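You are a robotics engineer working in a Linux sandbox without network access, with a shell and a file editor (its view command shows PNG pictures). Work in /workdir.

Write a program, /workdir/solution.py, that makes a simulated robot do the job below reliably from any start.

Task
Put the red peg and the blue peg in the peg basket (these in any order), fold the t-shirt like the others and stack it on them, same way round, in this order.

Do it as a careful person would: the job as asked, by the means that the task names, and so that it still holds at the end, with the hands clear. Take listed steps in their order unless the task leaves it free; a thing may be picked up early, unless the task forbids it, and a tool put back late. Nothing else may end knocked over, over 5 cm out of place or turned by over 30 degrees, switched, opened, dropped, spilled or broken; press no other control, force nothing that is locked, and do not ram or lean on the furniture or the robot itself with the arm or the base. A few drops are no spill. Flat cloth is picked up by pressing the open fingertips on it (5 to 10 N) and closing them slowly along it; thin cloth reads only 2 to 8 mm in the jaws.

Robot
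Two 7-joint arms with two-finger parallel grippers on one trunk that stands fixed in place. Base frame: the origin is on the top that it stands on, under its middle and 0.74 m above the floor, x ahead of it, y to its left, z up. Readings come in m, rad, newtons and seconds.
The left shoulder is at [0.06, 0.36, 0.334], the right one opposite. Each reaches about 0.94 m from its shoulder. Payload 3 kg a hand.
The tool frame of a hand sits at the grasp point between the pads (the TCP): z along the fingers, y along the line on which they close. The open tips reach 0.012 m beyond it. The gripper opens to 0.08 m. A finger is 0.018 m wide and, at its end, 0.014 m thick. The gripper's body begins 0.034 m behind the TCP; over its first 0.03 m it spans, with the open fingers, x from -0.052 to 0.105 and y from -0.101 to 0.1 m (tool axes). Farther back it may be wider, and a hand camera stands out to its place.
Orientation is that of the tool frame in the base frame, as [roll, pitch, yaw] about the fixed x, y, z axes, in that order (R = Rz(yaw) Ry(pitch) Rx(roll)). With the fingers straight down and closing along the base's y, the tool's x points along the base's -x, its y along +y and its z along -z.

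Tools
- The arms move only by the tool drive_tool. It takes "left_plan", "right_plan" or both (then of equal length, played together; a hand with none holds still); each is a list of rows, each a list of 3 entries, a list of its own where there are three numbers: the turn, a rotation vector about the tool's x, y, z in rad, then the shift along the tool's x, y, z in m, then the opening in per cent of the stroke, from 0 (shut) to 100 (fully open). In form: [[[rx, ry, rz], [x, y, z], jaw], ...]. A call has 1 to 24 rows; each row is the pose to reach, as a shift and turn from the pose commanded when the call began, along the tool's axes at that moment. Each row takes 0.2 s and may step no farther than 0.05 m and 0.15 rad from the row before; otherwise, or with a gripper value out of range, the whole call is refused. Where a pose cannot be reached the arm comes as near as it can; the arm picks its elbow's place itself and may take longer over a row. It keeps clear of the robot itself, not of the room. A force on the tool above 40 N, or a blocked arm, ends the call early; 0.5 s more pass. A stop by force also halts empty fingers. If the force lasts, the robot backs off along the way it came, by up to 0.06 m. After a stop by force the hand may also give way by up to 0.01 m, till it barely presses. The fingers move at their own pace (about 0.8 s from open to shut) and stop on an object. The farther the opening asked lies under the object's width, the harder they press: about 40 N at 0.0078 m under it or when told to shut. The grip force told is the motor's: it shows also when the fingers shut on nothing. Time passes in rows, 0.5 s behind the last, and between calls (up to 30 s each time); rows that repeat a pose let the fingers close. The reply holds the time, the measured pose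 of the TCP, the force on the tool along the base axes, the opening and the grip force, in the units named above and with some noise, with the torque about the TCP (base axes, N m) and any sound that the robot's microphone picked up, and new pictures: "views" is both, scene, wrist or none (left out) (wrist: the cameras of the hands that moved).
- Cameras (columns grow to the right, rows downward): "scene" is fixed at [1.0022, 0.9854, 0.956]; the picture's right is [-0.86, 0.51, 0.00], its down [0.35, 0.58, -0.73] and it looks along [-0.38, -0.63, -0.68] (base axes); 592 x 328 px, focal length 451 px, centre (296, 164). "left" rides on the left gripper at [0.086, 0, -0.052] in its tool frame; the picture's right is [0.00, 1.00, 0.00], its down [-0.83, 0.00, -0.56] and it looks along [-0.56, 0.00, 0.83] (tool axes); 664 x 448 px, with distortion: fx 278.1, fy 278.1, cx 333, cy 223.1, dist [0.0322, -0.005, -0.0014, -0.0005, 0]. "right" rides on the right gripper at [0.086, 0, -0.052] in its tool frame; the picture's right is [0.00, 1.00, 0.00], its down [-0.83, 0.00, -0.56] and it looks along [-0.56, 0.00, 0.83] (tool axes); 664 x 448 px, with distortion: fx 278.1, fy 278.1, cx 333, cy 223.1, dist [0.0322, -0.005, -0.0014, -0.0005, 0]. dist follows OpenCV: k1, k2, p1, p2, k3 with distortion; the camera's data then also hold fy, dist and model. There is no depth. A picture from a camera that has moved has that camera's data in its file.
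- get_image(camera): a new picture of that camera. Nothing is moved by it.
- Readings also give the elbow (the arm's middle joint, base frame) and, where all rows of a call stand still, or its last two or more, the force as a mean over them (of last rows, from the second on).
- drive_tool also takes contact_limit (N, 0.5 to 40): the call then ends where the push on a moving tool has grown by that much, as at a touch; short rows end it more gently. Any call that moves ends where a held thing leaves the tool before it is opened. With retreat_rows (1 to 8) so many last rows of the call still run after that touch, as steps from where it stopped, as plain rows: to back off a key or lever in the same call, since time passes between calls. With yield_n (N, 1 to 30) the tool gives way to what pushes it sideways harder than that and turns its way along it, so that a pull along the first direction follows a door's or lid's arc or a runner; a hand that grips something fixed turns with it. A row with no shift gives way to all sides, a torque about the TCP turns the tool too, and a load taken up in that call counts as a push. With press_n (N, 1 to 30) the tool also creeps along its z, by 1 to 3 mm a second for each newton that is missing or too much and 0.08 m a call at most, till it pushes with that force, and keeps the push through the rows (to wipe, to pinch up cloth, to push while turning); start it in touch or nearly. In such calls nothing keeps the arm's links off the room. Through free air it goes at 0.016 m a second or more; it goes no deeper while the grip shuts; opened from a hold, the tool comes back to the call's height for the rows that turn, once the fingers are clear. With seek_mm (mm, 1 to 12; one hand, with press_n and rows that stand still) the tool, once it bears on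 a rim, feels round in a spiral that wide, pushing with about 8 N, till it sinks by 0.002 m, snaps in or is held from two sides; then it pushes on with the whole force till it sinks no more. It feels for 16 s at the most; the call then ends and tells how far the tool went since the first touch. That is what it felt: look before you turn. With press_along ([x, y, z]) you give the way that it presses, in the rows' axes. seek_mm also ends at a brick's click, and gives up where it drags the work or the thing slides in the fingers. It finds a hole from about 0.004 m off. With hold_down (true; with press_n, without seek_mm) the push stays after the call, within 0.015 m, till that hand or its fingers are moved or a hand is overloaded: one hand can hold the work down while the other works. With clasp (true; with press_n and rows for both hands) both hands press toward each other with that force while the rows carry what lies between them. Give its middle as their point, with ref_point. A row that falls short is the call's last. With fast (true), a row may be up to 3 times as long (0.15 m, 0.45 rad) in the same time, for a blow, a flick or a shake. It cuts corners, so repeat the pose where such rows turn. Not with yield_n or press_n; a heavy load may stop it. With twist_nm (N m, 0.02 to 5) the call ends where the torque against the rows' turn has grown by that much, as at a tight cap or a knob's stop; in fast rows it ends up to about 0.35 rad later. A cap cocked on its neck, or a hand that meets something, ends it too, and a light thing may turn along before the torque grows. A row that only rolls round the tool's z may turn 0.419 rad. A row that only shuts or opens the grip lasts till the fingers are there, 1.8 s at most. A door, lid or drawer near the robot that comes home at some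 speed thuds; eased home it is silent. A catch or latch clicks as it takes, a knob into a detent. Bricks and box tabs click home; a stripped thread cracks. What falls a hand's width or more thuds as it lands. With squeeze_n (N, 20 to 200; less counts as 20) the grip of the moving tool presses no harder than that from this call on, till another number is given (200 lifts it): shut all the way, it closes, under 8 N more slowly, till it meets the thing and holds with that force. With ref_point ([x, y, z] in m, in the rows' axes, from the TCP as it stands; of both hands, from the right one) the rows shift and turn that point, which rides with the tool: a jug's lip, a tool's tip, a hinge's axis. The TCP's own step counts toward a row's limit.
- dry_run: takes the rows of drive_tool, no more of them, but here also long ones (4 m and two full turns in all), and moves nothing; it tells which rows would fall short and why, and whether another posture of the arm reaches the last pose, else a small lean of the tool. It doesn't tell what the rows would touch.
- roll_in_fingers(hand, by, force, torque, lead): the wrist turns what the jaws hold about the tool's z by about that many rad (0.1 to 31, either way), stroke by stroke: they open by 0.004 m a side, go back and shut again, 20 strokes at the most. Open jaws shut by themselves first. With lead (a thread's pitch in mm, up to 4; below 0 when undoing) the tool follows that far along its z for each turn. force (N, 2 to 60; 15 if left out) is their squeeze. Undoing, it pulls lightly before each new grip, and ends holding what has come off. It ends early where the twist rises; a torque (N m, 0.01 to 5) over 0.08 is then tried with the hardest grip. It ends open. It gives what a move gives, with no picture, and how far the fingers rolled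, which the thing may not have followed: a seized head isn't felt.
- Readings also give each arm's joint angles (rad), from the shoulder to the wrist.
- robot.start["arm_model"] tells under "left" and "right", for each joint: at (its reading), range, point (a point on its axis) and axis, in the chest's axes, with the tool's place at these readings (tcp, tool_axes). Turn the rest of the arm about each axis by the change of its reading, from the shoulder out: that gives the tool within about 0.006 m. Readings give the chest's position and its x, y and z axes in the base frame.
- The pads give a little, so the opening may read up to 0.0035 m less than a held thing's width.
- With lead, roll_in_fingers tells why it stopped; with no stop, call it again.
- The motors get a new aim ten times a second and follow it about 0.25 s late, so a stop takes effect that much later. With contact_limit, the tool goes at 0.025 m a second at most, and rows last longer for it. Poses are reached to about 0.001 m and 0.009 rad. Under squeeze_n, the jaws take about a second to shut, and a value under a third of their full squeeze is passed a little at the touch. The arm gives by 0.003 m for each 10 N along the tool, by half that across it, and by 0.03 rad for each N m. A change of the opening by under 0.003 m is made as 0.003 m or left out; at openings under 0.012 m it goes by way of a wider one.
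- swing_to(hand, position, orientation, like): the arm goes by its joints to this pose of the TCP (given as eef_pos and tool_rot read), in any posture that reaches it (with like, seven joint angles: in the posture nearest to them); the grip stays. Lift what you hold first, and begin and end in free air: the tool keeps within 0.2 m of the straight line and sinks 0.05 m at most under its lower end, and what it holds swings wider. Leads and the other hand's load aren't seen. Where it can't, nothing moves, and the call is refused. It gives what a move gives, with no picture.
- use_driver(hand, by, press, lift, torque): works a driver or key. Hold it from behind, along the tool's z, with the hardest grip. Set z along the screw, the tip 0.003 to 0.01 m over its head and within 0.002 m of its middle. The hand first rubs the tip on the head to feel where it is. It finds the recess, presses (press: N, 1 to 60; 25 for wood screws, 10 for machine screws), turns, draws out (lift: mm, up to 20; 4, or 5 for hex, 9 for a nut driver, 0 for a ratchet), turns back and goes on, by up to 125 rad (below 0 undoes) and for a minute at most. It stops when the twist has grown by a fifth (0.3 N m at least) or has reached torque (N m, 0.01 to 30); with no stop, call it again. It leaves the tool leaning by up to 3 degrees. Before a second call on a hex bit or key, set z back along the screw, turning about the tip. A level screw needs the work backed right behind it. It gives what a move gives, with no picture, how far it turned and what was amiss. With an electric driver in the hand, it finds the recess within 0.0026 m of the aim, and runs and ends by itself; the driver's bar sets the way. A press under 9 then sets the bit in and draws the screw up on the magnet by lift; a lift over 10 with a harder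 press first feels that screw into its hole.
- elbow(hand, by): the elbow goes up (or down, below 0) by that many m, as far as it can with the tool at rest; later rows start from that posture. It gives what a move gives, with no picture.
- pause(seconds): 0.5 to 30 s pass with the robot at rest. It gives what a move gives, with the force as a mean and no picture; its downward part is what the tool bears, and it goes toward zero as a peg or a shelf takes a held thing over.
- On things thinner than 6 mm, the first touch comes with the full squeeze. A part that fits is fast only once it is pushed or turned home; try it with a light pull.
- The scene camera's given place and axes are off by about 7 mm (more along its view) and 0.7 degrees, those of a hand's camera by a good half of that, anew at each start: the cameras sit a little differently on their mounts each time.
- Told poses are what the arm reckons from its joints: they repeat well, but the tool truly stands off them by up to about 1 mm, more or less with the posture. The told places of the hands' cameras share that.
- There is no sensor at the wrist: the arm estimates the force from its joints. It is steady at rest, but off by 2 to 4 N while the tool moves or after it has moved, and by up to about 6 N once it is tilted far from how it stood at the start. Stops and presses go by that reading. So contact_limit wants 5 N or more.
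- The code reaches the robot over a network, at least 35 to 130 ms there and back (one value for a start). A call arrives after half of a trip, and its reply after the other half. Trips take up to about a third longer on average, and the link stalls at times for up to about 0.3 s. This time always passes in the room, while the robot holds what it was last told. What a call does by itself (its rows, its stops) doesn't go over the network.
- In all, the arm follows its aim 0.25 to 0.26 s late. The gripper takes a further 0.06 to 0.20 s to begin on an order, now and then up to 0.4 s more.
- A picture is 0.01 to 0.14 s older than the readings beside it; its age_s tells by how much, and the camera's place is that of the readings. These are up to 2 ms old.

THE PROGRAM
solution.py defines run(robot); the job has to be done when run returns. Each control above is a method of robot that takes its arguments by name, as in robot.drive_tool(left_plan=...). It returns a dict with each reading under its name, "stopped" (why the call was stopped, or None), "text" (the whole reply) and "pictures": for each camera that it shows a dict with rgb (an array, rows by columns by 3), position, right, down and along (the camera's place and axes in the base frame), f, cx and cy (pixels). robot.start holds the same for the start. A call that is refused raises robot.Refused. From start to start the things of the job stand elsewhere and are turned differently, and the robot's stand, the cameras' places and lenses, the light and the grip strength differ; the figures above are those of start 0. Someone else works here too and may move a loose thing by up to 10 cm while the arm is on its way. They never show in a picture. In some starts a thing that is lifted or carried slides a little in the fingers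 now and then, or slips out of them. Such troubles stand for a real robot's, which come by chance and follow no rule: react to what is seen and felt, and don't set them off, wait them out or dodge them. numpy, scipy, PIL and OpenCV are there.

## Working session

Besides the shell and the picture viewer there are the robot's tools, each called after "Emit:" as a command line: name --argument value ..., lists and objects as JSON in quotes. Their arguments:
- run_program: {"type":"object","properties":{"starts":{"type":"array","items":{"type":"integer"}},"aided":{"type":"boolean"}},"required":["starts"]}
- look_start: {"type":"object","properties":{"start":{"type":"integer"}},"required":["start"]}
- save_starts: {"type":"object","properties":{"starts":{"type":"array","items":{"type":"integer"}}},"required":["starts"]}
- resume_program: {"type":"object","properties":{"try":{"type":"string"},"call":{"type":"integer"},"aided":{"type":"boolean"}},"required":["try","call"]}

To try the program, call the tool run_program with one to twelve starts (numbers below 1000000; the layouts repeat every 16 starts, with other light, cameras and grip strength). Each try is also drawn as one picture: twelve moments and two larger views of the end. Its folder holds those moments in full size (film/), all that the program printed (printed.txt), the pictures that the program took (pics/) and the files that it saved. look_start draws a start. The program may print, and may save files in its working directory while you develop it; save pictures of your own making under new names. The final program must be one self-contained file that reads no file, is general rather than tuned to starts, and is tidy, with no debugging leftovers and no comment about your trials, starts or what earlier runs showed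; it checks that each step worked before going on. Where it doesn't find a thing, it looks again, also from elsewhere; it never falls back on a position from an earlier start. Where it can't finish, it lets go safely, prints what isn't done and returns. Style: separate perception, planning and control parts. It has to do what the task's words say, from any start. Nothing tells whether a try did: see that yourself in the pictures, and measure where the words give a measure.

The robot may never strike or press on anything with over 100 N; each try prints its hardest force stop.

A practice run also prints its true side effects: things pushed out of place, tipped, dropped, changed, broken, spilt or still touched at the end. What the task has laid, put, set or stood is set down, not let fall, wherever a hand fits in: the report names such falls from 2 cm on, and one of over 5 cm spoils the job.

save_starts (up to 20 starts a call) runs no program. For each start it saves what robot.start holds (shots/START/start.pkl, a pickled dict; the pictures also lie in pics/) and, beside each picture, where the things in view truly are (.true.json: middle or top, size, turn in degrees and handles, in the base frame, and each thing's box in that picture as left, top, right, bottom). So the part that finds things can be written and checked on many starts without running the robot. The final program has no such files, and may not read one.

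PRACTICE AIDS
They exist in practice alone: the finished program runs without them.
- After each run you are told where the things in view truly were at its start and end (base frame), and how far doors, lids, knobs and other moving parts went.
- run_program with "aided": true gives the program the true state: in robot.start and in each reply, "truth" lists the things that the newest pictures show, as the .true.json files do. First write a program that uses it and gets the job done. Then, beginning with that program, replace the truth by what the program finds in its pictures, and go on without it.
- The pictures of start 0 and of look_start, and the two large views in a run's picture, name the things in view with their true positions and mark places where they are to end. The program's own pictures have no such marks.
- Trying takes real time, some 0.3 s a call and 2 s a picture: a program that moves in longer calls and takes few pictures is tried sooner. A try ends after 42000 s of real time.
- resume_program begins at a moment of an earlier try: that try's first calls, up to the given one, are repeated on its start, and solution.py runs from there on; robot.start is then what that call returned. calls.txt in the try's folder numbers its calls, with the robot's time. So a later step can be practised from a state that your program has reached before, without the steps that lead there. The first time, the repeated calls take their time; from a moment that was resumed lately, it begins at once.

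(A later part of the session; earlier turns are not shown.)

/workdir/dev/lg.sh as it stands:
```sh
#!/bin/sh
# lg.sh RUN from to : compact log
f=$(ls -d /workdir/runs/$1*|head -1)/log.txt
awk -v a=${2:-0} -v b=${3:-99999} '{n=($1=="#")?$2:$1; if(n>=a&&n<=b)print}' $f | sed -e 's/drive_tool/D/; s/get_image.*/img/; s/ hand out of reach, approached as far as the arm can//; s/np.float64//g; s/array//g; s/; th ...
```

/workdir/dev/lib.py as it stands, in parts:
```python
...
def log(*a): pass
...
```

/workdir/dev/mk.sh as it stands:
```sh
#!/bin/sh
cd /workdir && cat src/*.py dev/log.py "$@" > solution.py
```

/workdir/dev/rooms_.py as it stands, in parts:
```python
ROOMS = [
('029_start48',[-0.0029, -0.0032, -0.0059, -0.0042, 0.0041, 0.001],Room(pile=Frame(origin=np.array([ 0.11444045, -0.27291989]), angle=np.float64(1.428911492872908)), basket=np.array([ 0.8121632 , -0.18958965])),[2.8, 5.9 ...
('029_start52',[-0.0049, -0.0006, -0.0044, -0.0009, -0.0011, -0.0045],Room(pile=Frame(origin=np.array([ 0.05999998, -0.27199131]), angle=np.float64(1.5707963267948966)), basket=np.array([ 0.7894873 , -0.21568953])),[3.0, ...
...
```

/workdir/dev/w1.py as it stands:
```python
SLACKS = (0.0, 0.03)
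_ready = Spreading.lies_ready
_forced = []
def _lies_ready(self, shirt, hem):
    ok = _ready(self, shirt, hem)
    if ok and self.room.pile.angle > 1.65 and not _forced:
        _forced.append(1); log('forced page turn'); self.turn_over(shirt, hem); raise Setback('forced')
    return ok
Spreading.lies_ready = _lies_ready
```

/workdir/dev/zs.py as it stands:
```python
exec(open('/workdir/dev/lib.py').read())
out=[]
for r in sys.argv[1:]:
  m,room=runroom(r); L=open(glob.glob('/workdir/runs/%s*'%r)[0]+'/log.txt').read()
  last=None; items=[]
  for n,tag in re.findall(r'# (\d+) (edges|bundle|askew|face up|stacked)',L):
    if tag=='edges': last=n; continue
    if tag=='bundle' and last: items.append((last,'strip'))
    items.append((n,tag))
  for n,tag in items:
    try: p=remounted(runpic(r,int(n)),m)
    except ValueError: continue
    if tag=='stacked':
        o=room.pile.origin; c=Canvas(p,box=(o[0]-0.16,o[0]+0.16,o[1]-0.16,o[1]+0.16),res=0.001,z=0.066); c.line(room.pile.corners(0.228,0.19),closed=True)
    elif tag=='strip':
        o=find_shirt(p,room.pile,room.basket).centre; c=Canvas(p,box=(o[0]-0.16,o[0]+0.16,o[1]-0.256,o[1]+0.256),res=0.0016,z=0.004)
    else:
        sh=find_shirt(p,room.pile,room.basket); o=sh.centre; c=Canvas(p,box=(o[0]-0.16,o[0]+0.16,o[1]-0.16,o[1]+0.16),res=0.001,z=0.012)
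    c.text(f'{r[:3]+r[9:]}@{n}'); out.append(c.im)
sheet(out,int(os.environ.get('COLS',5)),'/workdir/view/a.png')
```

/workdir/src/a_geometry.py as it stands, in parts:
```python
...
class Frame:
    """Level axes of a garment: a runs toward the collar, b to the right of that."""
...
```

View /workdir/runs/044_start10/film.png

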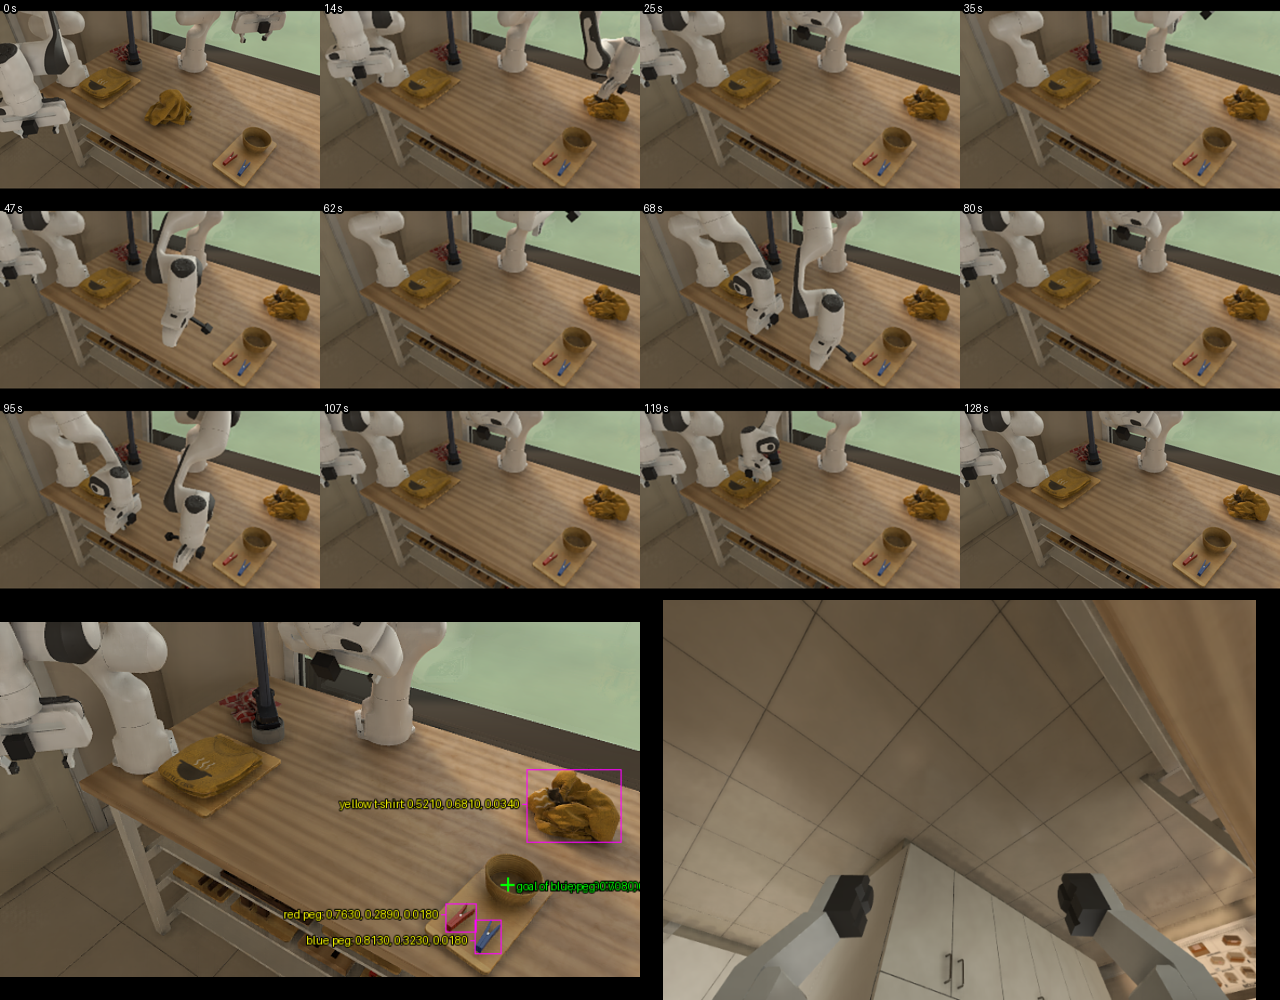

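```bash
cd /workdir && sh dev/lg.sh 044 0 99 210; cat runs/044_start10/calls.txt | head -12
```

```text
1 D t=23.7 l:[0.46,-0.312,0.461] y-1.57 o80.0 F[0,1,3] q[0.3,0.4,0.4,1.1,-0.3,2.2,-0.2] r:[0.03,-0.66,0.3] y-0.79 o80.0 F[0,2,0] q[-0.1,-0.3,-0.1,2.5,-0.0,1.0,-0.2]
2 swing_to t=24.9 l:[0.46,-0.312,0.459] y-1.57 o80.0 F[1,0,4] q[0.4,0.4,0.2,1.1,-0.2,2.2,-0.2] r:[0.03,-0.66,0.3] y-0.79 o80.0 F[0,2,-1] q[-0.1,-0.3,-0.1,2.5,-0.0,1.0,-0.2]
3 D t=29.9 l:[0.255,-0.153,0.032] y-1.56 o45.0 F[-2,2,4] q[0.6,0.3,0.3,2.7,-0.2,0.4,0.2] r:[0.256,-0.42,0.032] y1.58 o45.0 F[-1,2,0] q[0.4,0.4,0.1,2.4,-0.1,0.3,-1.8]
4 D t=35.1 l:[0.581,-0.299,0.501] y-3.15 o0.0 F[-1,1,1] q[0.3,0.1,-0.0,1.5,0.0,1.5,-2.1] r:[0.316,-0.297,0.5] y-0.00 o0.0 F[-1,3,-1] q[0.5,-0.1,0.3,1.8,0.0,1.5,-0.0]
5 D t=40.8 l:[0.582,-0.423,0.024] y-3.13 o0.0 F[1,1,2] q[0.4,0.9,-0.1,1.6,0.1,0.7,-2.0] r:[0.318,-0.42,0.024] y0.01 o0.0 F[1,2,1] q[0.4,0.6,0.1,2.2,-0.2,0.4,-0.1]
6 D t=42.0 l:[0.582,-0.423,0.024] y-3.14 o18.0 F[1,2,1] q[0.4,0.9,-0.1,1.6,0.1,0.7,-2.0] r:[0.318,-0.42,0.024] y0.01 o18.0 F[1,2,1] q[0.4,0.6,0.1,2.2,-0.2,0.4,-0.1]
7 D t=43.2 l:[0.582,-0.454,0.028] y-3.14 o18.0 F[0,4,1] q[0.4,1.0,-0.1,1.4,0.1,0.8,-2.0] r:[0.318,-0.451,0.026] y0.01 o18.0 F[-1,2,0] q[0.3,0.6,0.1,2.2,-0.2,0.4,-0.2]
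8 D t=46.9 l:[0.573,-0.442,0.164] y-3.02 o79.3 F[-1,1,0] q[0.5,0.7,-0.1,1.5,0.0,1.0,-1.9] r:[0.029,-0.658,0.301] y-0.79 o80.0 F[0,1,-1] q[-0.1,-0.3,-0.1,2.5,-0.0,1.0,-0.2]
9 D t=50.0 l:[0.459,-0.31,0.458] y-1.57 o79.3 F[2,3,4] q[0.8,0.4,-0.3,1.2,-0.1,2.1,-0.4] r:[0.029,-0.658,0.301] y-0.79 o80.0 F[0,1,-1] q[-0.1,-0.3,-0.1,2.5,-0.0,1.0,-0.2]
10 D t=55.4 l:[0.414,-0.143,0.034] y-1.34 o45.4 F[0,0,3] q[0.8,0.3,-0.3,2.7,0.2,0.3,-0.3] r:[0.484,-0.436,0.032] y1.80 o45.0 F[0,3,0] q[0.4,0.9,0.2,1.5,-0.3,0.8,-1.8]
11 D t=58.6 l:[0.505,-0.24,0.42] y-1.94 o0.0 F[-1,0,3] q[0.9,-0.2,-0.5,2.1,-0.1,1.3,-0.7] r:[0.396,-0.52,0.419] y1.20 o0.0 F[1,3,-2] q[0.2,0.3,0.2,1.5,-0.1,1.4,-1.5]
12 D t=61.6 l:[0.6,-0.304,0.5] y-3.14 o0.0 F[0,2,2] q[0.8,0.2,-0.6,1.5,0.1,1.5,-2.2] r:[0.3,-0.304,0.5] y0.00 o0.0 F[0,0,-1] q[0.3,-0.2,0.4,1.8,0.1,1.5,-0.1]
13 D t=67.6 l:[0.601,-0.423,0.026] y-3.14 o0.0 F[2,3,1] q[0.7,1.0,-0.4,1.5,0.5,0.8,-2.3] r:[0.301,-0.421,0.026] y0.00 o0.0 F[0,2,-2] q[0.3,0.6,0.2,2.2,-0.3,0.4,-0.0]
14 D t=69.4 l:[0.601,-0.423,0.026] y-3.14 o18.0 F[2,3,1] q[0.7,1.0,-0.4,1.5,0.5,0.8,-2.3] r:[0.301,-0.423,0.024] y0.00 o18.0 F[1,2,-1] q[0.3,0.6,0.2,2.2,-0.3,0.4,-0.0]
15 D t=70.6 l:[0.602,-0.453,0.027] y-3.14 o18.0 F[-1,4,3] q[0.7,1.0,-0.4,1.3,0.5,0.9,-2.2] r:[0.3,-0.453,0.027] y0.00 o18.0 F[-2,1,0] q[0.2,0.6,0.2,2.2,-0.3,0.4,-0.1]
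16 D t=74.3 l:[0.591,-0.442,0.165] y-3.02 o79.6 F[2,2,2] q[0.8,0.8,-0.5,1.4,0.4,1.1,-2.1] r:[0.029,-0.659,0.299] y-0.79 o80.0 F[-2,2,0] q[-0.3,-0.3,0.1,2.5,0.0,1.0,-0.2]
17 D t=77.3 l:[0.461,-0.311,0.459] y-1.57 o79.6 F[2,3,1] q[1.2,0.6,-0.9,1.2,0.2,2.2,-0.5] r:[0.029,-0.659,0.299] y-0.79 o80.0 F[-2,2,0] q[-0.3,-0.3,0.1,2.5,0.0,1.0,-0.2]
18 swing_to t=80.0 l:[0.46,-0.312,0.458] y-1.57 o79.6 F[0,0,1] q[0.4,0.4,0.2,1.1,-0.2,2.2,-0.2] r:[0.029,-0.659,0.299] y-0.79 o80.0 F[-2,2,0] q[-0.3,-0.3,0.1,2.5,0.0,1.0,-0.2]
19 D t=84.2 l:[0.598,-0.375,0.033] y-0.90 o44.7 F[0,1,2] q[0.3,0.8,0.0,1.7,-0.1,0.6,0.2] r:[0.4,-0.125,0.03] y-0.90 o45.0 F[-2,1,-1] q[0.6,0.8,0.5,1.8,-0.5,0.7,1.5]
20 D t=89.3 l:[0.612,-0.14,0.499] y-0.00 o0.0 F[0,-1,2] q[-0.4,-0.3,0.4,1.9,0.1,1.5,0.8] r:[0.289,-0.139,0.5] y-0.00 o0.0 F[1,2,0] q[0.4,-0.1,0.6,1.8,0.1,1.5,0.2]
21 D t=93.9 l:[0.61,-0.421,0.024] y0.00 o0.0 F[-1,1,4] q[0.1,0.9,0.3,1.5,-0.4,0.8,1.3] r:[0.289,-0.423,0.024] y0.01 o0.0 F[-1,3,0] q[0.2,0.5,0.3,2.3,-0.5,0.4,0.1]
22 D t=95.1 l:[0.611,-0.422,0.025] y0.00 o18.0 F[0,1,3] q[0.1,0.9,0.3,1.5,-0.4,0.8,1.3] r:[0.289,-0.423,0.025] y0.01 o18.0 F[-1,3,0] q[0.2,0.5,0.3,2.3,-0.5,0.4,0.1]
23 D t=97.0 l:[0.611,-0.452,0.027] y0.00 o18.0 F[0,0,4] q[0.1,1.0,0.3,1.3,-0.3,0.8,1.3] r:[0.289,-0.453,0.026] y0.01 o18.0 F[-1,2,0] q[0.1,0.6,0.3,2.3,-0.4,0.4,0.0]
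24 D t=100.8 l:[0.6,-0.441,0.165] y-0.12 o80.0 F[0,2,1] q[0.1,0.8,0.4,1.4,-0.3,1.1,1.2] r:[0.03,-0.661,0.3] y-0.79 o80.0 F[0,3,-1] q[-0.4,-0.3,0.2,2.5,0.1,1.0,-0.2]
25 D t=103.8 l:[0.462,-0.31,0.459] y-1.58 o80.0 F[2,1,2] q[0.1,0.5,0.6,1.1,-0.4,2.2,-0.1] r:[0.03,-0.661,0.3] y-0.79 o80.0 F[0,3,-1] q[-0.4,-0.3,0.2,2.5,0.1,1.0,-0.2]
26 swing_to t=105.4 l:[0.46,-0.312,0.459] y-1.57 o80.0 F[0,3,2] q[0.4,0.4,0.2,1.1,-0.2,2.2,-0.2] r:[0.03,-0.661,0.3] y-0.79 o80.0 F[0,3,-1] q[-0.4,-0.3,0.2,2.5,0.1,1.0,-0.2]
27 D t=106.6 l:[0.46,-0.312,0.459] y-1.58 o80.0 F[1,3,3] q[0.4,0.4,0.2,1.1,-0.2,2.2,-0.2] r:[0.03,-0.661,0.301] y-0.78 o80.0 F[-1,3,-1] q[-0.4,-0.3,0.2,2.5,0.1,1.0,-0.2]
28 img
29 D t=110.3 l:[0.046,-0.303,0.1] y-1.57 o49.9 F[-1,2,2] q[0.9,0.5,0.4,2.1,-0.3,0.6,0.7] r:[0.03,-0.661,0.301] y-0.78 o80.0 F[-1,3,-1] q[-0.4,-0.3,0.2,2.5,0.1,1.0,-0.2]
30 D t=112.3 l:[0.046,-0.305,0.064] y-1.58 o49.9 F[0,0,4] q[0.9,0.6,0.3,2.1,-0.3,0.5,0.7] r:[0.03,-0.661,0.301] y-0.78 o80.0 F[-1,3,-1] q[-0.4,-0.3,0.2,2.5,0.1,1.0,-0.2]
31 D t=113.5 l:[0.046,-0.305,0.064] y-1.58 o0.0 F[0,0,4] q[0.9,0.6,0.3,2.1,-0.3,0.5,0.7] r:[0.03,-0.661,0.301] y-0.78 o80.0 F[-1,3,-1] q[-0.4,-0.3,0.2,2.5,0.1,1.0,-0.2]
32 D t=115.2 l:[0.058,-0.225,0.101] y-1.57 o50.3 F[0,0,3] q[0.8,0.3,0.4,2.4,-0.3,0.5,0.7] r:[0.03,-0.66,0.3] y-0.78 o80.0 F[-1,3,0] q[-0.4,-0.3,0.2,2.5,0.1,1.0,-0.2]
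33 D t=117.3 l:[0.059,-0.224,0.064] y-1.57 o50.3 F[-2,1,5] q[0.9,0.4,0.4,2.4,-0.4,0.4,0.8] r:[0.031,-0.66,0.3] y-0.78 o80.0 F[-1,3,-1] q[-0.4,-0.3,0.2,2.5,0.1,1.0,-0.2]
34 D t=118.7 l:[0.058,-0.224,0.064] y-1.57 o0.0 F[-2,1,5] q[0.9,0.4,0.4,2.4,-0.4,0.4,0.8] r:[0.031,-0.66,0.3] y-0.78 o80.0 F[-1,3,-1] q[-0.4,-0.3,0.2,2.5,0.1,1.0,-0.2]
35 D t=120.5 l:[0.015,-0.333,0.099] y-1.57 o50.5 F[2,0,3] q[0.9,0.6,0.4,2.0,-0.3,0.7,0.7] r:[0.031,-0.66,0.3] y-0.78 o80.0 F[-1,3,-1] q[-0.4,-0.3,0.2,2.5,0.1,1.0,-0.2]
36 D t=122.5 l:[0.016,-0.334,0.064] y-1.57 o50.5 F[1,1,3] q[0.9,0.6,0.3,1.9,-0.4,0.6,0.7] r:[0.031,-0.66,0.3] y-0.78 o80.0 F[-1,3,-1] q[-0.4,-0.3,0.2,2.5,0.1,1.0,-0.2]
37 D t=123.9 l:[0.016,-0.334,0.064] y-1.57 o0.0 F[1,1,3] q[0.9,0.6,0.3,2.0,-0.4,0.6,0.7] r:[0.031,-0.66,0.3] y-0.78 o80.0 F[-1,3,-1] q[-0.4,-0.3,0.2,2.5,0.1,1.0,-0.2]
38 D t=128.4 l:[0.46,-0.314,0.457] y-1.57 o79.6 F[1,1,4] q[0.4,0.4,0.2,1.1,-0.2,2.2,-0.2] r:[0.03,-0.66,0.3] y-0.79 o80.0 F[0,3,0] q[-0.4,-0.3,0.2,2.5,0.1,1.0,-0.2]
1 4.0 s drive_tool
2 7.1 s drive_tool
3 10.5 s drive_tool
4 13.8 s drive_tool
5 15.2 s drive_tool
6 16.8 s drive_tool
7 19.4 s pause
8 23.7 s drive_tool
9 24.9 s swing_to
10 29.9 s drive_tool
11 35.1 s drive_tool
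12 40.8 s drive_tool
```

```bash
cd /workdir && cp -r src src_v044 && sh dev/mk.sh dev/w1.py && python3 -c "import ast;ast.parse(open('solution.py').read())" && nproc
```

```text
2
```

Emit:
run_program --starts '[78,83,80,77]'

```text
start 78: the program ran to its end; ended at 1281 s after 584 calls; force stops 1, the hardest at 50 N; side effects: none; picture: runs/045_start78/film.png
truly, at the start (base frame, m): red peg middle [0.799, 0.308, 0.018], turned 50.0 degrees; peg basket top [0.701, 0.416, 0.015], turned -126.0 degrees; blue peg middle [0.834, 0.357, 0.018], turned 59.0 degrees; yellow t-shirt middle [0.473, 0.121, 0.035], its own corners (two of the hem, then the upper outer ends) [[0.419, 0.181, 0.002], [0.486, 0.141, 0.001], [0.415, 0.04, 0.001], [0.482, 0.216, 0.003]], the middle of its top edge [0.5, 0.019, 0.002], 17% lying open; folded yellow t-shirt middle [0.264, -0.117, 0.041], turned 60.0 degrees; folded yellow t-shirt middle [0.248, -0.119, 0.02], turned 57.0 degrees; shirt board middle [0.258, -0.117, 0.005], turned 59.0 degrees; peg basket middle [0.701, 0.416, 0.033], turned -126.0 degrees
truly, at the end (base frame, m): red peg middle [0.708, 0.428, 0.023], turned 51.0 degrees; peg basket top [0.699, 0.419, 0.015], turned -127.0 degrees; blue peg middle [0.694, 0.411, 0.023], turned 52.0 degrees; yellow t-shirt middle [0.542, 0.116, 0.014], its own corners (two of the hem, then the upper outer ends) [[0.471, 0.184, 0.009], [0.427, 0.11, 0.006], [0.504, 0.059, 0.012], [0.524, 0.149, 0.014]], the middle of its top edge [0.416, 0.149, 0.002], 27% lying open
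setback: forced
setback: the shirt does not lie square on the pile
setback: stopped in row 1 (left hand): the force on the tool passed its limit at 50 N (the readings are from after the stop); the
setback: the bundle does not show its front
Not done: the t-shirt does not lie neatly folded on the pile.

start 83: the program ran to its end; ended at 1207 s after 591 calls; force stops 1, the hardest at 40 N; side effects: none; picture: runs/045_start83/film.png
truly, at the start (base frame, m): red peg middle [0.767, 0.295, 0.018], turned 53.0 degrees; peg basket top [0.663, 0.398, 0.015], turned -123.0 degrees; blue peg middle [0.8, 0.346, 0.018], turned 62.0 degrees; yellow t-shirt middle [0.473, 0.121, 0.035], its own corners (two of the hem, then the upper outer ends) [[0.419, 0.181, 0.002], [0.486, 0.141, 0.001], [0.415, 0.04, 0.001], [0.482, 0.216, 0.003]], the middle of its top edge [0.5, 0.019, 0.002], 17% lying open; peg basket middle [0.663, 0.398, 0.033], turned -123.0 degrees
truly, at the end (base frame, m): red peg middle [0.665, 0.403, 0.023], turned 57.0 degrees; peg basket top [0.658, 0.395, 0.015], turned -121.0 degrees; blue peg middle [0.652, 0.385, 0.023], turned 57.0 degrees; yellow t-shirt middle [0.542, 0.128, 0.013], its own corners (two of the hem, then the upper outer ends) [[0.444, 0.11, 0.005], [0.488, 0.274, 0.012], [0.489, 0.187, 0.005], [0.478, 0.136, 0.021]], the middle of its top edge [0.424, 0.165, 0.002], 29% lying open
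setback: a hand fell short of its goal
setback: the left hand holds nothing
setback: the basket is nowhere to be seen
setback: the basket is nowhere to be seen
setback: the basket is nowhere to be seen
setback: the basket is nowhere to be seen
setback: the basket is nowhere to be seen
setback: the basket is nowhere to be seen
setback: the basket is nowhere to be seen
setback: the basket is nowhere to be seen
setback: the basket is nowhere to be seen
Not done: the red peg is not in the basket.
Not done: the blue peg is not in the basket.
Not done: the t-shirt does not lie neatly folded on the pile.

start 80: the program ran to its end; ended at 1068 s after 494 calls; force stops 1, the hardest at 49 N; side effects: none; picture: runs/045_start80/film.png
truly, at the start (base frame, m): red peg middle [0.747, 0.301, 0.018], turned 23.0 degrees; peg basket top [0.708, 0.442, 0.015], turned -152.0 degrees; blue peg middle [0.8, 0.329, 0.018], turned 32.0 degrees; yellow t-shirt middle [0.446, 0.119, 0.035], its own corners (two of the hem, then the upper outer ends) [[0.5, 0.059, 0.002], [0.434, 0.1, 0.001], [0.504, 0.201, 0.001], [0.438, 0.025, 0.003]], the middle of its top edge [0.419, 0.221, 0.002], 17% lying open; peg basket middle [0.708, 0.442, 0.033], turned -152.0 degrees; folded yellow t-shirt middle [0.274, -0.114, 0.041], turned 39.0 degrees
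truly, at the end (base frame, m): red peg middle [0.721, 0.434, 0.023], turned 26.0 degrees; peg basket top [0.711, 0.43, 0.015], turned -151.0 degrees; blue peg middle [0.702, 0.424, 0.023], turned 27.0 degrees; yellow t-shirt middle [0.264, -0.114, 0.061], its own corners (two of the hem, then the upper outer ends) [[0.105, -0.114, 0.022], [0.243, -0.002, 0.059], [0.244, -0.095, 0.066], [0.13, -0.09, 0.053]], the middle of its top edge [0.212, 0.011, 0.065], 33% lying open
setback: stopped in row 3 (left hand): the arm was blocked (arm near the other arm); the commanded pose is now the measured one
setback: the shirt does not lie square on the pile
Not done: the t-shirt does not lie neatly folded on the pile.

start 77: the program ran to its end; ended at 1117 s after 512 calls; force stops 1, the hardest at 48 N; side effects: none; picture: runs/045_start77/film.png
truly, at the start (base frame, m): red peg middle [0.781, 0.283, 0.018], turned 33.0 degrees; peg basket top [0.717, 0.414, 0.015], turned -142.0 degrees; blue peg middle [0.828, 0.32, 0.018], turned 42.0 degrees; yellow t-shirt middle [0.446, 0.119, 0.035], its own corners (two of the hem, then the upper outer ends) [[0.5, 0.059, 0.002], [0.434, 0.1, 0.001], [0.504, 0.201, 0.001], [0.438, 0.025, 0.003]], the middle of its top edge [0.419, 0.221, 0.002], 17% lying open; peg basket middle [0.717, 0.414, 0.033], turned -142.0 degrees
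truly, at the end (base frame, m): red peg middle [0.725, 0.423, 0.023], turned 33.0 degrees; peg basket top [0.717, 0.419, 0.015], turned -143.0 degrees; blue peg middle [0.708, 0.413, 0.023], turned 35.0 degrees; yellow t-shirt middle [0.489, 0.192, 0.005], its own corners (two of the hem, then the upper outer ends) [[0.755, 0.147, 0.002], [0.528, -0.102, 0.006], [0.243, 0.144, 0.001], [0.57, 0.379, 0.003]], the middle of its top edge [0.354, 0.343, 0.005], 89% lying open
setback: the bundle is not of the others' size
setback: the shirt could not be spread out
Not done: the t-shirt does not lie neatly folded on the pile.
```

```bash
cd /workdir; for r in 045_start78 045_start83; do echo == $r; grep -E '^#|STOP' runs/$r/log.txt | grep -vE ' (side|misfit|lay|mount) ' | sed -e 's/np.float64//g; s/array//g; s/Frame(origin=//; s/ l:.*STOP/ STOP/' | cut -c1-130; done
```

```text
== 045_start78
# 14 Room(pile=([ 0.10055453, -0.27062017]), angle=(1.814467893304256)), basket=([ 0.79062505, -0.20038417]))
20 drive_tool t=29.1 STOP stopped in row 4 (left hand): the force on the tool changed by as much as was asked; the commanded pose 
33 drive_tool t=46.1 STOP stopped in row 4 (left hand): the force on the tool changed by as much as was asked; the commanded pose 
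# 44 look None 0 0 0
# 50 look heap 0 0 0
# 61 look line 1 0 0
# 73 look diagonal 1 0 0
# 85 look sleeves 1 0 0
# 85 placed False ([ 0.46483867, -0.36103472]), angle=(1.5526562955605074)) uneven 0.117 up False
# 98 look hem 1 1 0
# 98 placed True ([ 0.46250799, -0.44721901]), angle=(1.605065188947922)) uneven 0.027 up False
# 111 look hem 1 2 0
# 111 placed True ([ 0.46409354, -0.45235806]), angle=(1.5872976811920179)) uneven 0.035 up False
# 124 look sleeves 1 2 0
# 124 placed False ([ 0.43284457, -0.35803815]), angle=(1.4698145490250445)) uneven 0.126 up False
# 137 look hem 1 3 0
# 137 placed True ([ 0.46358947, -0.45153648]), angle=(1.5815762906854056)) uneven 0.019 up False
# 150 look hem 1 4 0
# 150 placed True ([ 0.46471779, -0.45461842]), angle=(1.6029159255662666)) uneven 0.018 up False
# 150 forced page turn
# 159 setback forced
# 162 look page 1 0 1
# 162 placed True ([ 0.47329343, -0.44998116]), angle=(1.5317029489952887)) uneven 0.171 up False
# 175 look hem 1 1 0
# 175 placed True ([ 0.46413683, -0.45401022]), angle=(1.5708496487563224)) uneven 0.029 up False
# 188 look hem 1 2 0
# 188 placed True ([ 0.46300441, -0.45200435]), angle=(1.5709067127350913)) uneven 0.025 up False
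# 201 look sleeves 1 2 0
# 201 placed False ([ 0.49525036, -0.37491017]), angle=(1.6010130315059055)) uneven 0.096 up True
# 214 look hem 1 3 0
# 214 placed True ([ 0.46430051, -0.44448733]), angle=(1.5384198820879984)) uneven 0.038 up True
# 226 look page 1 0 0
# 226 placed False ([ 0.47159041, -0.41952367]), angle=(1.4113628017161943)) uneven 0.188 up False
# 239 look hem 1 1 0
# 239 placed True ([ 0.46769654, -0.44873293]), angle=(1.5425222799528688)) uneven 0.013 up False
# 252 look hem 1 2 0
# 252 placed True ([ 0.46314788, -0.44916587]), angle=(1.5501611973006302)) uneven 0.029 up False
# 264 look sleeves 1 2 0
# 264 placed False ([ 0.49278608, -0.34415841]), angle=(1.5839472721192323)) uneven 0.114 up False
# 277 look hem 1 3 0
# 277 placed True ([ 0.45816585, -0.45047   ]), angle=(1.5604040045810184)) uneven 0.021 up False
# 290 look hem 1 4 0
# 290 placed True ([ 0.46204264, -0.44991486]), angle=(1.5920429923697128)) uneven 0.014 up False
# 290 flat
# 290 edges [0.172, 0.169, 0.187]
# 300 edges [0.163, 0.104, 0.102]
# 311 edges [0.089, 0.098, 0.103]
# 311 edges [0.169, 0.17, 0.223]
# 323 edges [0.088, 0.09, 0.083]
# 336 bundle
# 336 size 0.237 0.196 0.189 -0.02
# 350 askew
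# 350 size 0.233 0.196 0.188 0.02
# 368 face up
# 368 size 0.241 0.216 0.189 -0.03
# 386 stacked [0.011 0.013] [0.007 0.01  0.032 0.016]
392 drive_tool t=859.7 STOP stopped in row 4 (left hand): the force on the tool changed by as much as was asked; the commanded pos
# 398 look heap 0 0 0
# 409 look line 1 0 0
# 420 look line 2 0 0
# 432 look diagonal 2 0 0
# 444 look sleeves 2 0 0
# 444 placed False ([ 0.51722245, -0.33795169]), angle=(1.7056210724570304)) uneven 0.139 up False
# 457 look hem 2 1 0
# 457 placed True ([ 0.46298333, -0.45397566]), angle=(1.570371368814837)) uneven 0.015 up False
# 470 look hem 2 2 0
# 470 placed True ([ 0.45908907, -0.46050911]), angle=(1.5392161367770738)) uneven 0.026 up False
# 482 look sleeves 2 2 0
# 482 placed False ([ 0.44647791, -0.35254608]), angle=(1.5282143063320799)) uneven 0.118 up True
# 495 look hem 2 3 0
# 495 placed True ([ 0.46632345, -0.45231955]), angle=(1.5658970303055462)) uneven 0.016 up False
# 495 flat
# 495 edges [0.17, 0.177, 0.208]
# 504 edges [0.133, 0.099, 0.096]
# 514 edges [0.086, 0.092, 0.096]
# 514 edges [0.175, 0.171, 0.208]
519 drive_tool t=1144.8 STOP stopped in row 1 (left hand): the force on the tool passed its limit at 50 N (the readings are from a
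# 519 setback stopped in row 1 (left hand): the force on the tool passed its limit at 50 N (the readings are from after the stop);
# 524 edges [0.175, 0.171, 0.204]
# 535 edges [0.091, 0.091, 0.088]
# 548 bundle
# 548 size 0.236 0.208 0.191 -0.08
# 562 askew
# 562 size 0.234 0.209 0.191 0.02
# 581 face up
# 581 size 0.25 0.206 0.189 -0.04
# 581 setback the bundle does not show its front
== 045_start83
# 13 Room(pile=([ 0.03337787, -0.25766801]), angle=(1.1407280349962896)), basket=([ 0.75014212, -0.1870957 ]))
19 drive_tool t=28.7 STOP stopped in row 4 (left hand): the force on the tool changed by as much as was asked; the commanded pose 
32 drive_tool t=45.9 STOP stopped in row 4 (left hand): the force on the tool changed by as much as was asked; the commanded pose 
# 43 look None 0 0 0
# 49 look heap 0 0 0
# 60 look line 1 0 0
# 72 look diagonal 1 0 0
# 85 look sleeves 1 0 0
# 85 placed False ([ 0.66239723, -0.1577064 ]), angle=(-2.9706365020087926)) uneven 0.166 up False
91 drive_tool t=177.1 STOP stopped in row 1 (right hand): the force on the tool passed its limit at 40 N (the readings are from af
# 98 look diagonal 1 0 0
# 110 look sleeves 1 0 0
# 110 placed False ([ 0.44757991, -0.3322947 ]), angle=(1.528851129555239)) uneven 0.133 up False
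# 123 look hem 1 1 0
# 123 placed True ([ 0.45287202, -0.44813489]), angle=(1.569778940523899)) uneven 0.023 up False
# 136 look hem 1 2 0
# 136 placed True ([ 0.45013375, -0.45464777]), angle=(1.564412298649101)) uneven 0.016 up False
# 149 look sleeves 1 2 0
# 149 placed False ([ 0.44335342, -0.35320289]), angle=(1.548447196632078)) uneven 0.109 up False
# 162 look hem 1 3 0
# 162 placed True ([ 0.44946927, -0.45327779]), angle=(1.617325696674257)) uneven 0.022 up False
# 175 look hem 1 4 0
# 175 placed True ([ 0.45139966, -0.45408684]), angle=(1.5941640057073592)) uneven 0.016 up False
# 175 flat
# 175 edges [0.174, 0.175, 0.214]
# 187 edges [0.145, 0.097, 0.094]
# 197 edges [0.081, 0.096, 0.095]
# 197 edges [0.166, 0.17, 0.209]
# 208 edges [0.088, 0.093, 0.084]
# 222 bundle
# 222 size 0.229 0.194 0.188 -0.01
# 236 askew
# 236 size 0.226 0.199 0.184 0.16
# 254 face up
# 254 size 0.248 0.209 0.186 -0.03
# 267 setback a hand fell short of its goal
# 280 look None 0 0 0
284 drive_tool t=586.7 STOP stopped in row 7 (left hand): the force on the tool changed by as much as was asked; the commanded pos
# 289 look heap 0 0 0
# 297 look line 1 0 0
# 308 look line 2 0 0
# 320 look diagonal 2 0 0
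# 333 look sleeves 2 0 0
# 333 placed False ([ 0.47616278, -0.35052658]), angle=(1.6171375428760024)) uneven 0.128 up False
# 346 look hem 2 1 0
# 346 placed True ([ 0.45117828, -0.45395483]), angle=(1.5942395615871483)) uneven 0.016 up True
# 358 look page 2 0 0
# 358 placed True ([ 0.46705974, -0.46998893]), angle=(1.5701169068471312)) uneven 0.149 up False
# 371 look hem 2 1 0
# 371 placed True ([ 0.43617974, -0.44239715]), angle=(1.548180478293812)) uneven 0.021 up False
# 384 look hem 2 2 0
# 384 placed True ([ 0.44755625, -0.45491143]), angle=(1.5958105656972714)) uneven 0.02 up False
# 396 look sleeves 2 2 0
# 396 placed False ([ 0.47584015, -0.34832855]), angle=(1.5955948096436554)) uneven 0.121 up False
# 409 look hem 2 3 0
# 409 placed True ([ 0.45166241, -0.44750302]), angle=(1.5912905772085093)) uneven 0.018 up False
# 422 look hem 2 4 0
# 422 placed True ([ 0.45146291, -0.44736461]), angle=(1.5927230611053362)) uneven 0.025 up False
# 434 look sleeves 2 4 0
# 434 placed False ([ 0.46220269, -0.34738441]), angle=(1.5480478113244196)) uneven 0.124 up False
# 447 look hem 2 5 0
# 447 placed True ([ 0.45290055, -0.46271881]), angle=(1.638158216135996)) uneven 0.011 up False
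# 447 flat
# 447 edges [0.173, 0.177, 0.197]
# 459 edges [0.147, 0.103, 0.101]
# 469 edges [0.081, 0.1, 0.102]
# 469 edges [0.161, 0.162, 0.209]
# 481 edges [0.083, 0.087, 0.08]
# 495 bundle
# 495 size 0.236 0.208 0.189 0.11
# 509 askew
# 509 size 0.233 0.212 0.188 0.12
# 527 face up
# 527 size 0.257 0.24 0.196 0.04
# 533 setback the left hand holds nothing
# 541 setback the basket is nowhere to be seen
# 547 setback the basket is nowhere to be seen
# 553 setback the basket is nowhere to be seen
# 559 setback the basket is nowhere to be seen
# 565 setback the basket is nowhere to be seen
# 571 setback the basket is nowhere to be seen
# 577 setback the basket is nowhere to be seen
# 583 setback the basket is nowhere to be seen
# 589 setback the basket is nowhere to be seen
```

```bash
cd /workdir && cat > dev/sm.sh <<'E'
#!/bin/sh
for r in "$@"; do echo == $r; grep -E '^#|STOP' $(ls -d /workdir/runs/$r*|head -1)/log.txt | grep -vE ' (side|misfit|lay|mount) |as much as was asked|placed False' | sed -e 's/np.float64//g; s/array//g; s/Frame(origin=//; s/ l:.*STOP/ STOP/; s/placed True.*uneven/un/; s/^# //; s/ up False//; s/ look / /' | cut -c1-110 | tr '\n' ';' ; echo; done
E
sh dev/sm.sh 045_start80 045_start77; COLS=5 python3 dev/zs.py 045_start78 045_start83 045_start80 045_start77
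```

```text
== 045_start80
13 Room(pile=([ 0.11200008, -0.2735715 ]), angle=(1.428893250219442)), basket=([ 0.81262145, -0.18806382]));44 None 0 0 0;50 heap 0 0 0;61 line 1 0 0;73 diagonal 1 0 0;86 hem 1 1 0;86 un 0.039;99 hem 1 2 0;99 un 0.023;111 sleeves 1 2 0;124 hem 1 3 0;124 un 0.013;124 flat;124 edges [0.171, 0.179, 0.212];135 edges [0.157, 0.097, 0.094];145 edges [0.084, 0.097, 0.096];145 edges [0.169, 0.168, 0.218];151 drive_tool t=298.1 STOP stopped in row 1 (left hand): the force on the tool passed its limit at 49 N (the ;158 edges [0.087, 0.094, 0.089];172 bundle;172 size 0.246 0.189 0.186 -0.06;186 askew;186 size 0.24 0.187 0.183 0.07;204 face up;204 size 0.243 0.206 0.181 0.0;215 drive_tool t=431.7 STOP stopped in row 7 (left hand): the arm was blocked (arm near the other arm); the co;216 drive_tool t=432.8 STOP stopped in row 3 (left hand): the arm was blocked (arm near the other arm); the co;217 drive_tool t=433.9 STOP stopped in row 3 (left hand): the arm was blocked (arm near the other arm); the co;217 setback stopped in row 3 (left hand): the arm was blocked (arm near the other arm); the commanded pose is ;228 None 0 0 0;237 heap 0 0 0;248 line 1 0 0;259 line 2 0 0;270 line 3 0 0;282 diagonal 3 0 0;295 sleeves 3 0 0;308 diagonal 3 0 0;320 sleeves 3 0 0;333 hem 3 1 0;333 un 0.001 up True;345 page 3 0 0;345 un 0.162;358 hem 3 1 0;371 hem 3 2 0;384 hem 3 3 0;384 un 0.011;384 flat;384 edges [0.171, 0.173, 0.193];394 edges [0.144, 0.105, 0.113];404 edges [0.073, 0.096, 0.121];413 edges [0.077, 0.101, 0.107];413 edges [0.171, 0.165, 0.223];425 edges [0.094, 0.095, 0.093];439 bundle;439 size 0.24 0.213 0.202 -0.01;453 askew;453 size 0.237 0.216 0.193 0.07;471 face up;471 size 0.258 0.232 0.203 0.05;489 stacked [0.021 0.004] [0.007 0.02  0.033 0.028];
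== 045_start77
12 Room(pile=([ 0.10367839, -0.25579489]), angle=(1.2690456610609777)), basket=([ 0.80000274, -0.21296123]));42 None 0 0 0;48 heap 0 0 0;59 line 1 0 0;71 diagonal 1 0 0;84 hem 1 1 0;84 un 0.035;97 hem 1 2 0;97 un 0.031;109 sleeves 1 2 0;122 hem 1 3 0;122 un 0.033;135 hem 1 4 0;135 un 0.011;135 flat;135 edges [0.173, 0.177, 0.201];145 edges [0.154, 0.096, 0.093];155 edges [0.079, 0.091, 0.093];155 edges [0.173, 0.175, 0.219];161 drive_tool t=311.0 STOP stopped in row 1 (left hand): the force on the tool passed its limit at 48 N (the ;168 edges [0.089, 0.093, 0.091];182 bundle;182 size 0.243 0.208 0.189 -0.06;196 askew;196 size 0.238 0.209 0.191 0.09;214 face up;214 size 0.254 0.252 0.197 0.02;214 setback the bundle is not of the others' size;216 None 0 0 0;225 heap 0 0 0;236 line 1 0 0;247 line 2 0 0;258 line 3 0 0;270 diagonal 3 0 0;283 sleeves 3 0 0;295 diagonal 3 0 0;307 sleeves 3 0 0;320 diagonal 3 0 0;334 sleeves 3 0 0;347 hem 3 1 0;347 un 0.019 up True;359 page 3 0 0;359 un 0.176;372 hem 3 1 0;372 un 0.033;385 hem 3 2 0;385 un 0.023;397 sleeves 3 2 0;410 hem 3 3 0;410 un 0.032;423 hem 3 4 0;423 un 0.029;435 sleeves 3 4 0;448 hem 3 5 0;448 un 0.031;459 line 4 0 0;471 diagonal 4 0 0;483 sleeves 4 0 0;497 hem 4 1 0;497 un 0.014;507 setback the shirt could not be spread out;
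```

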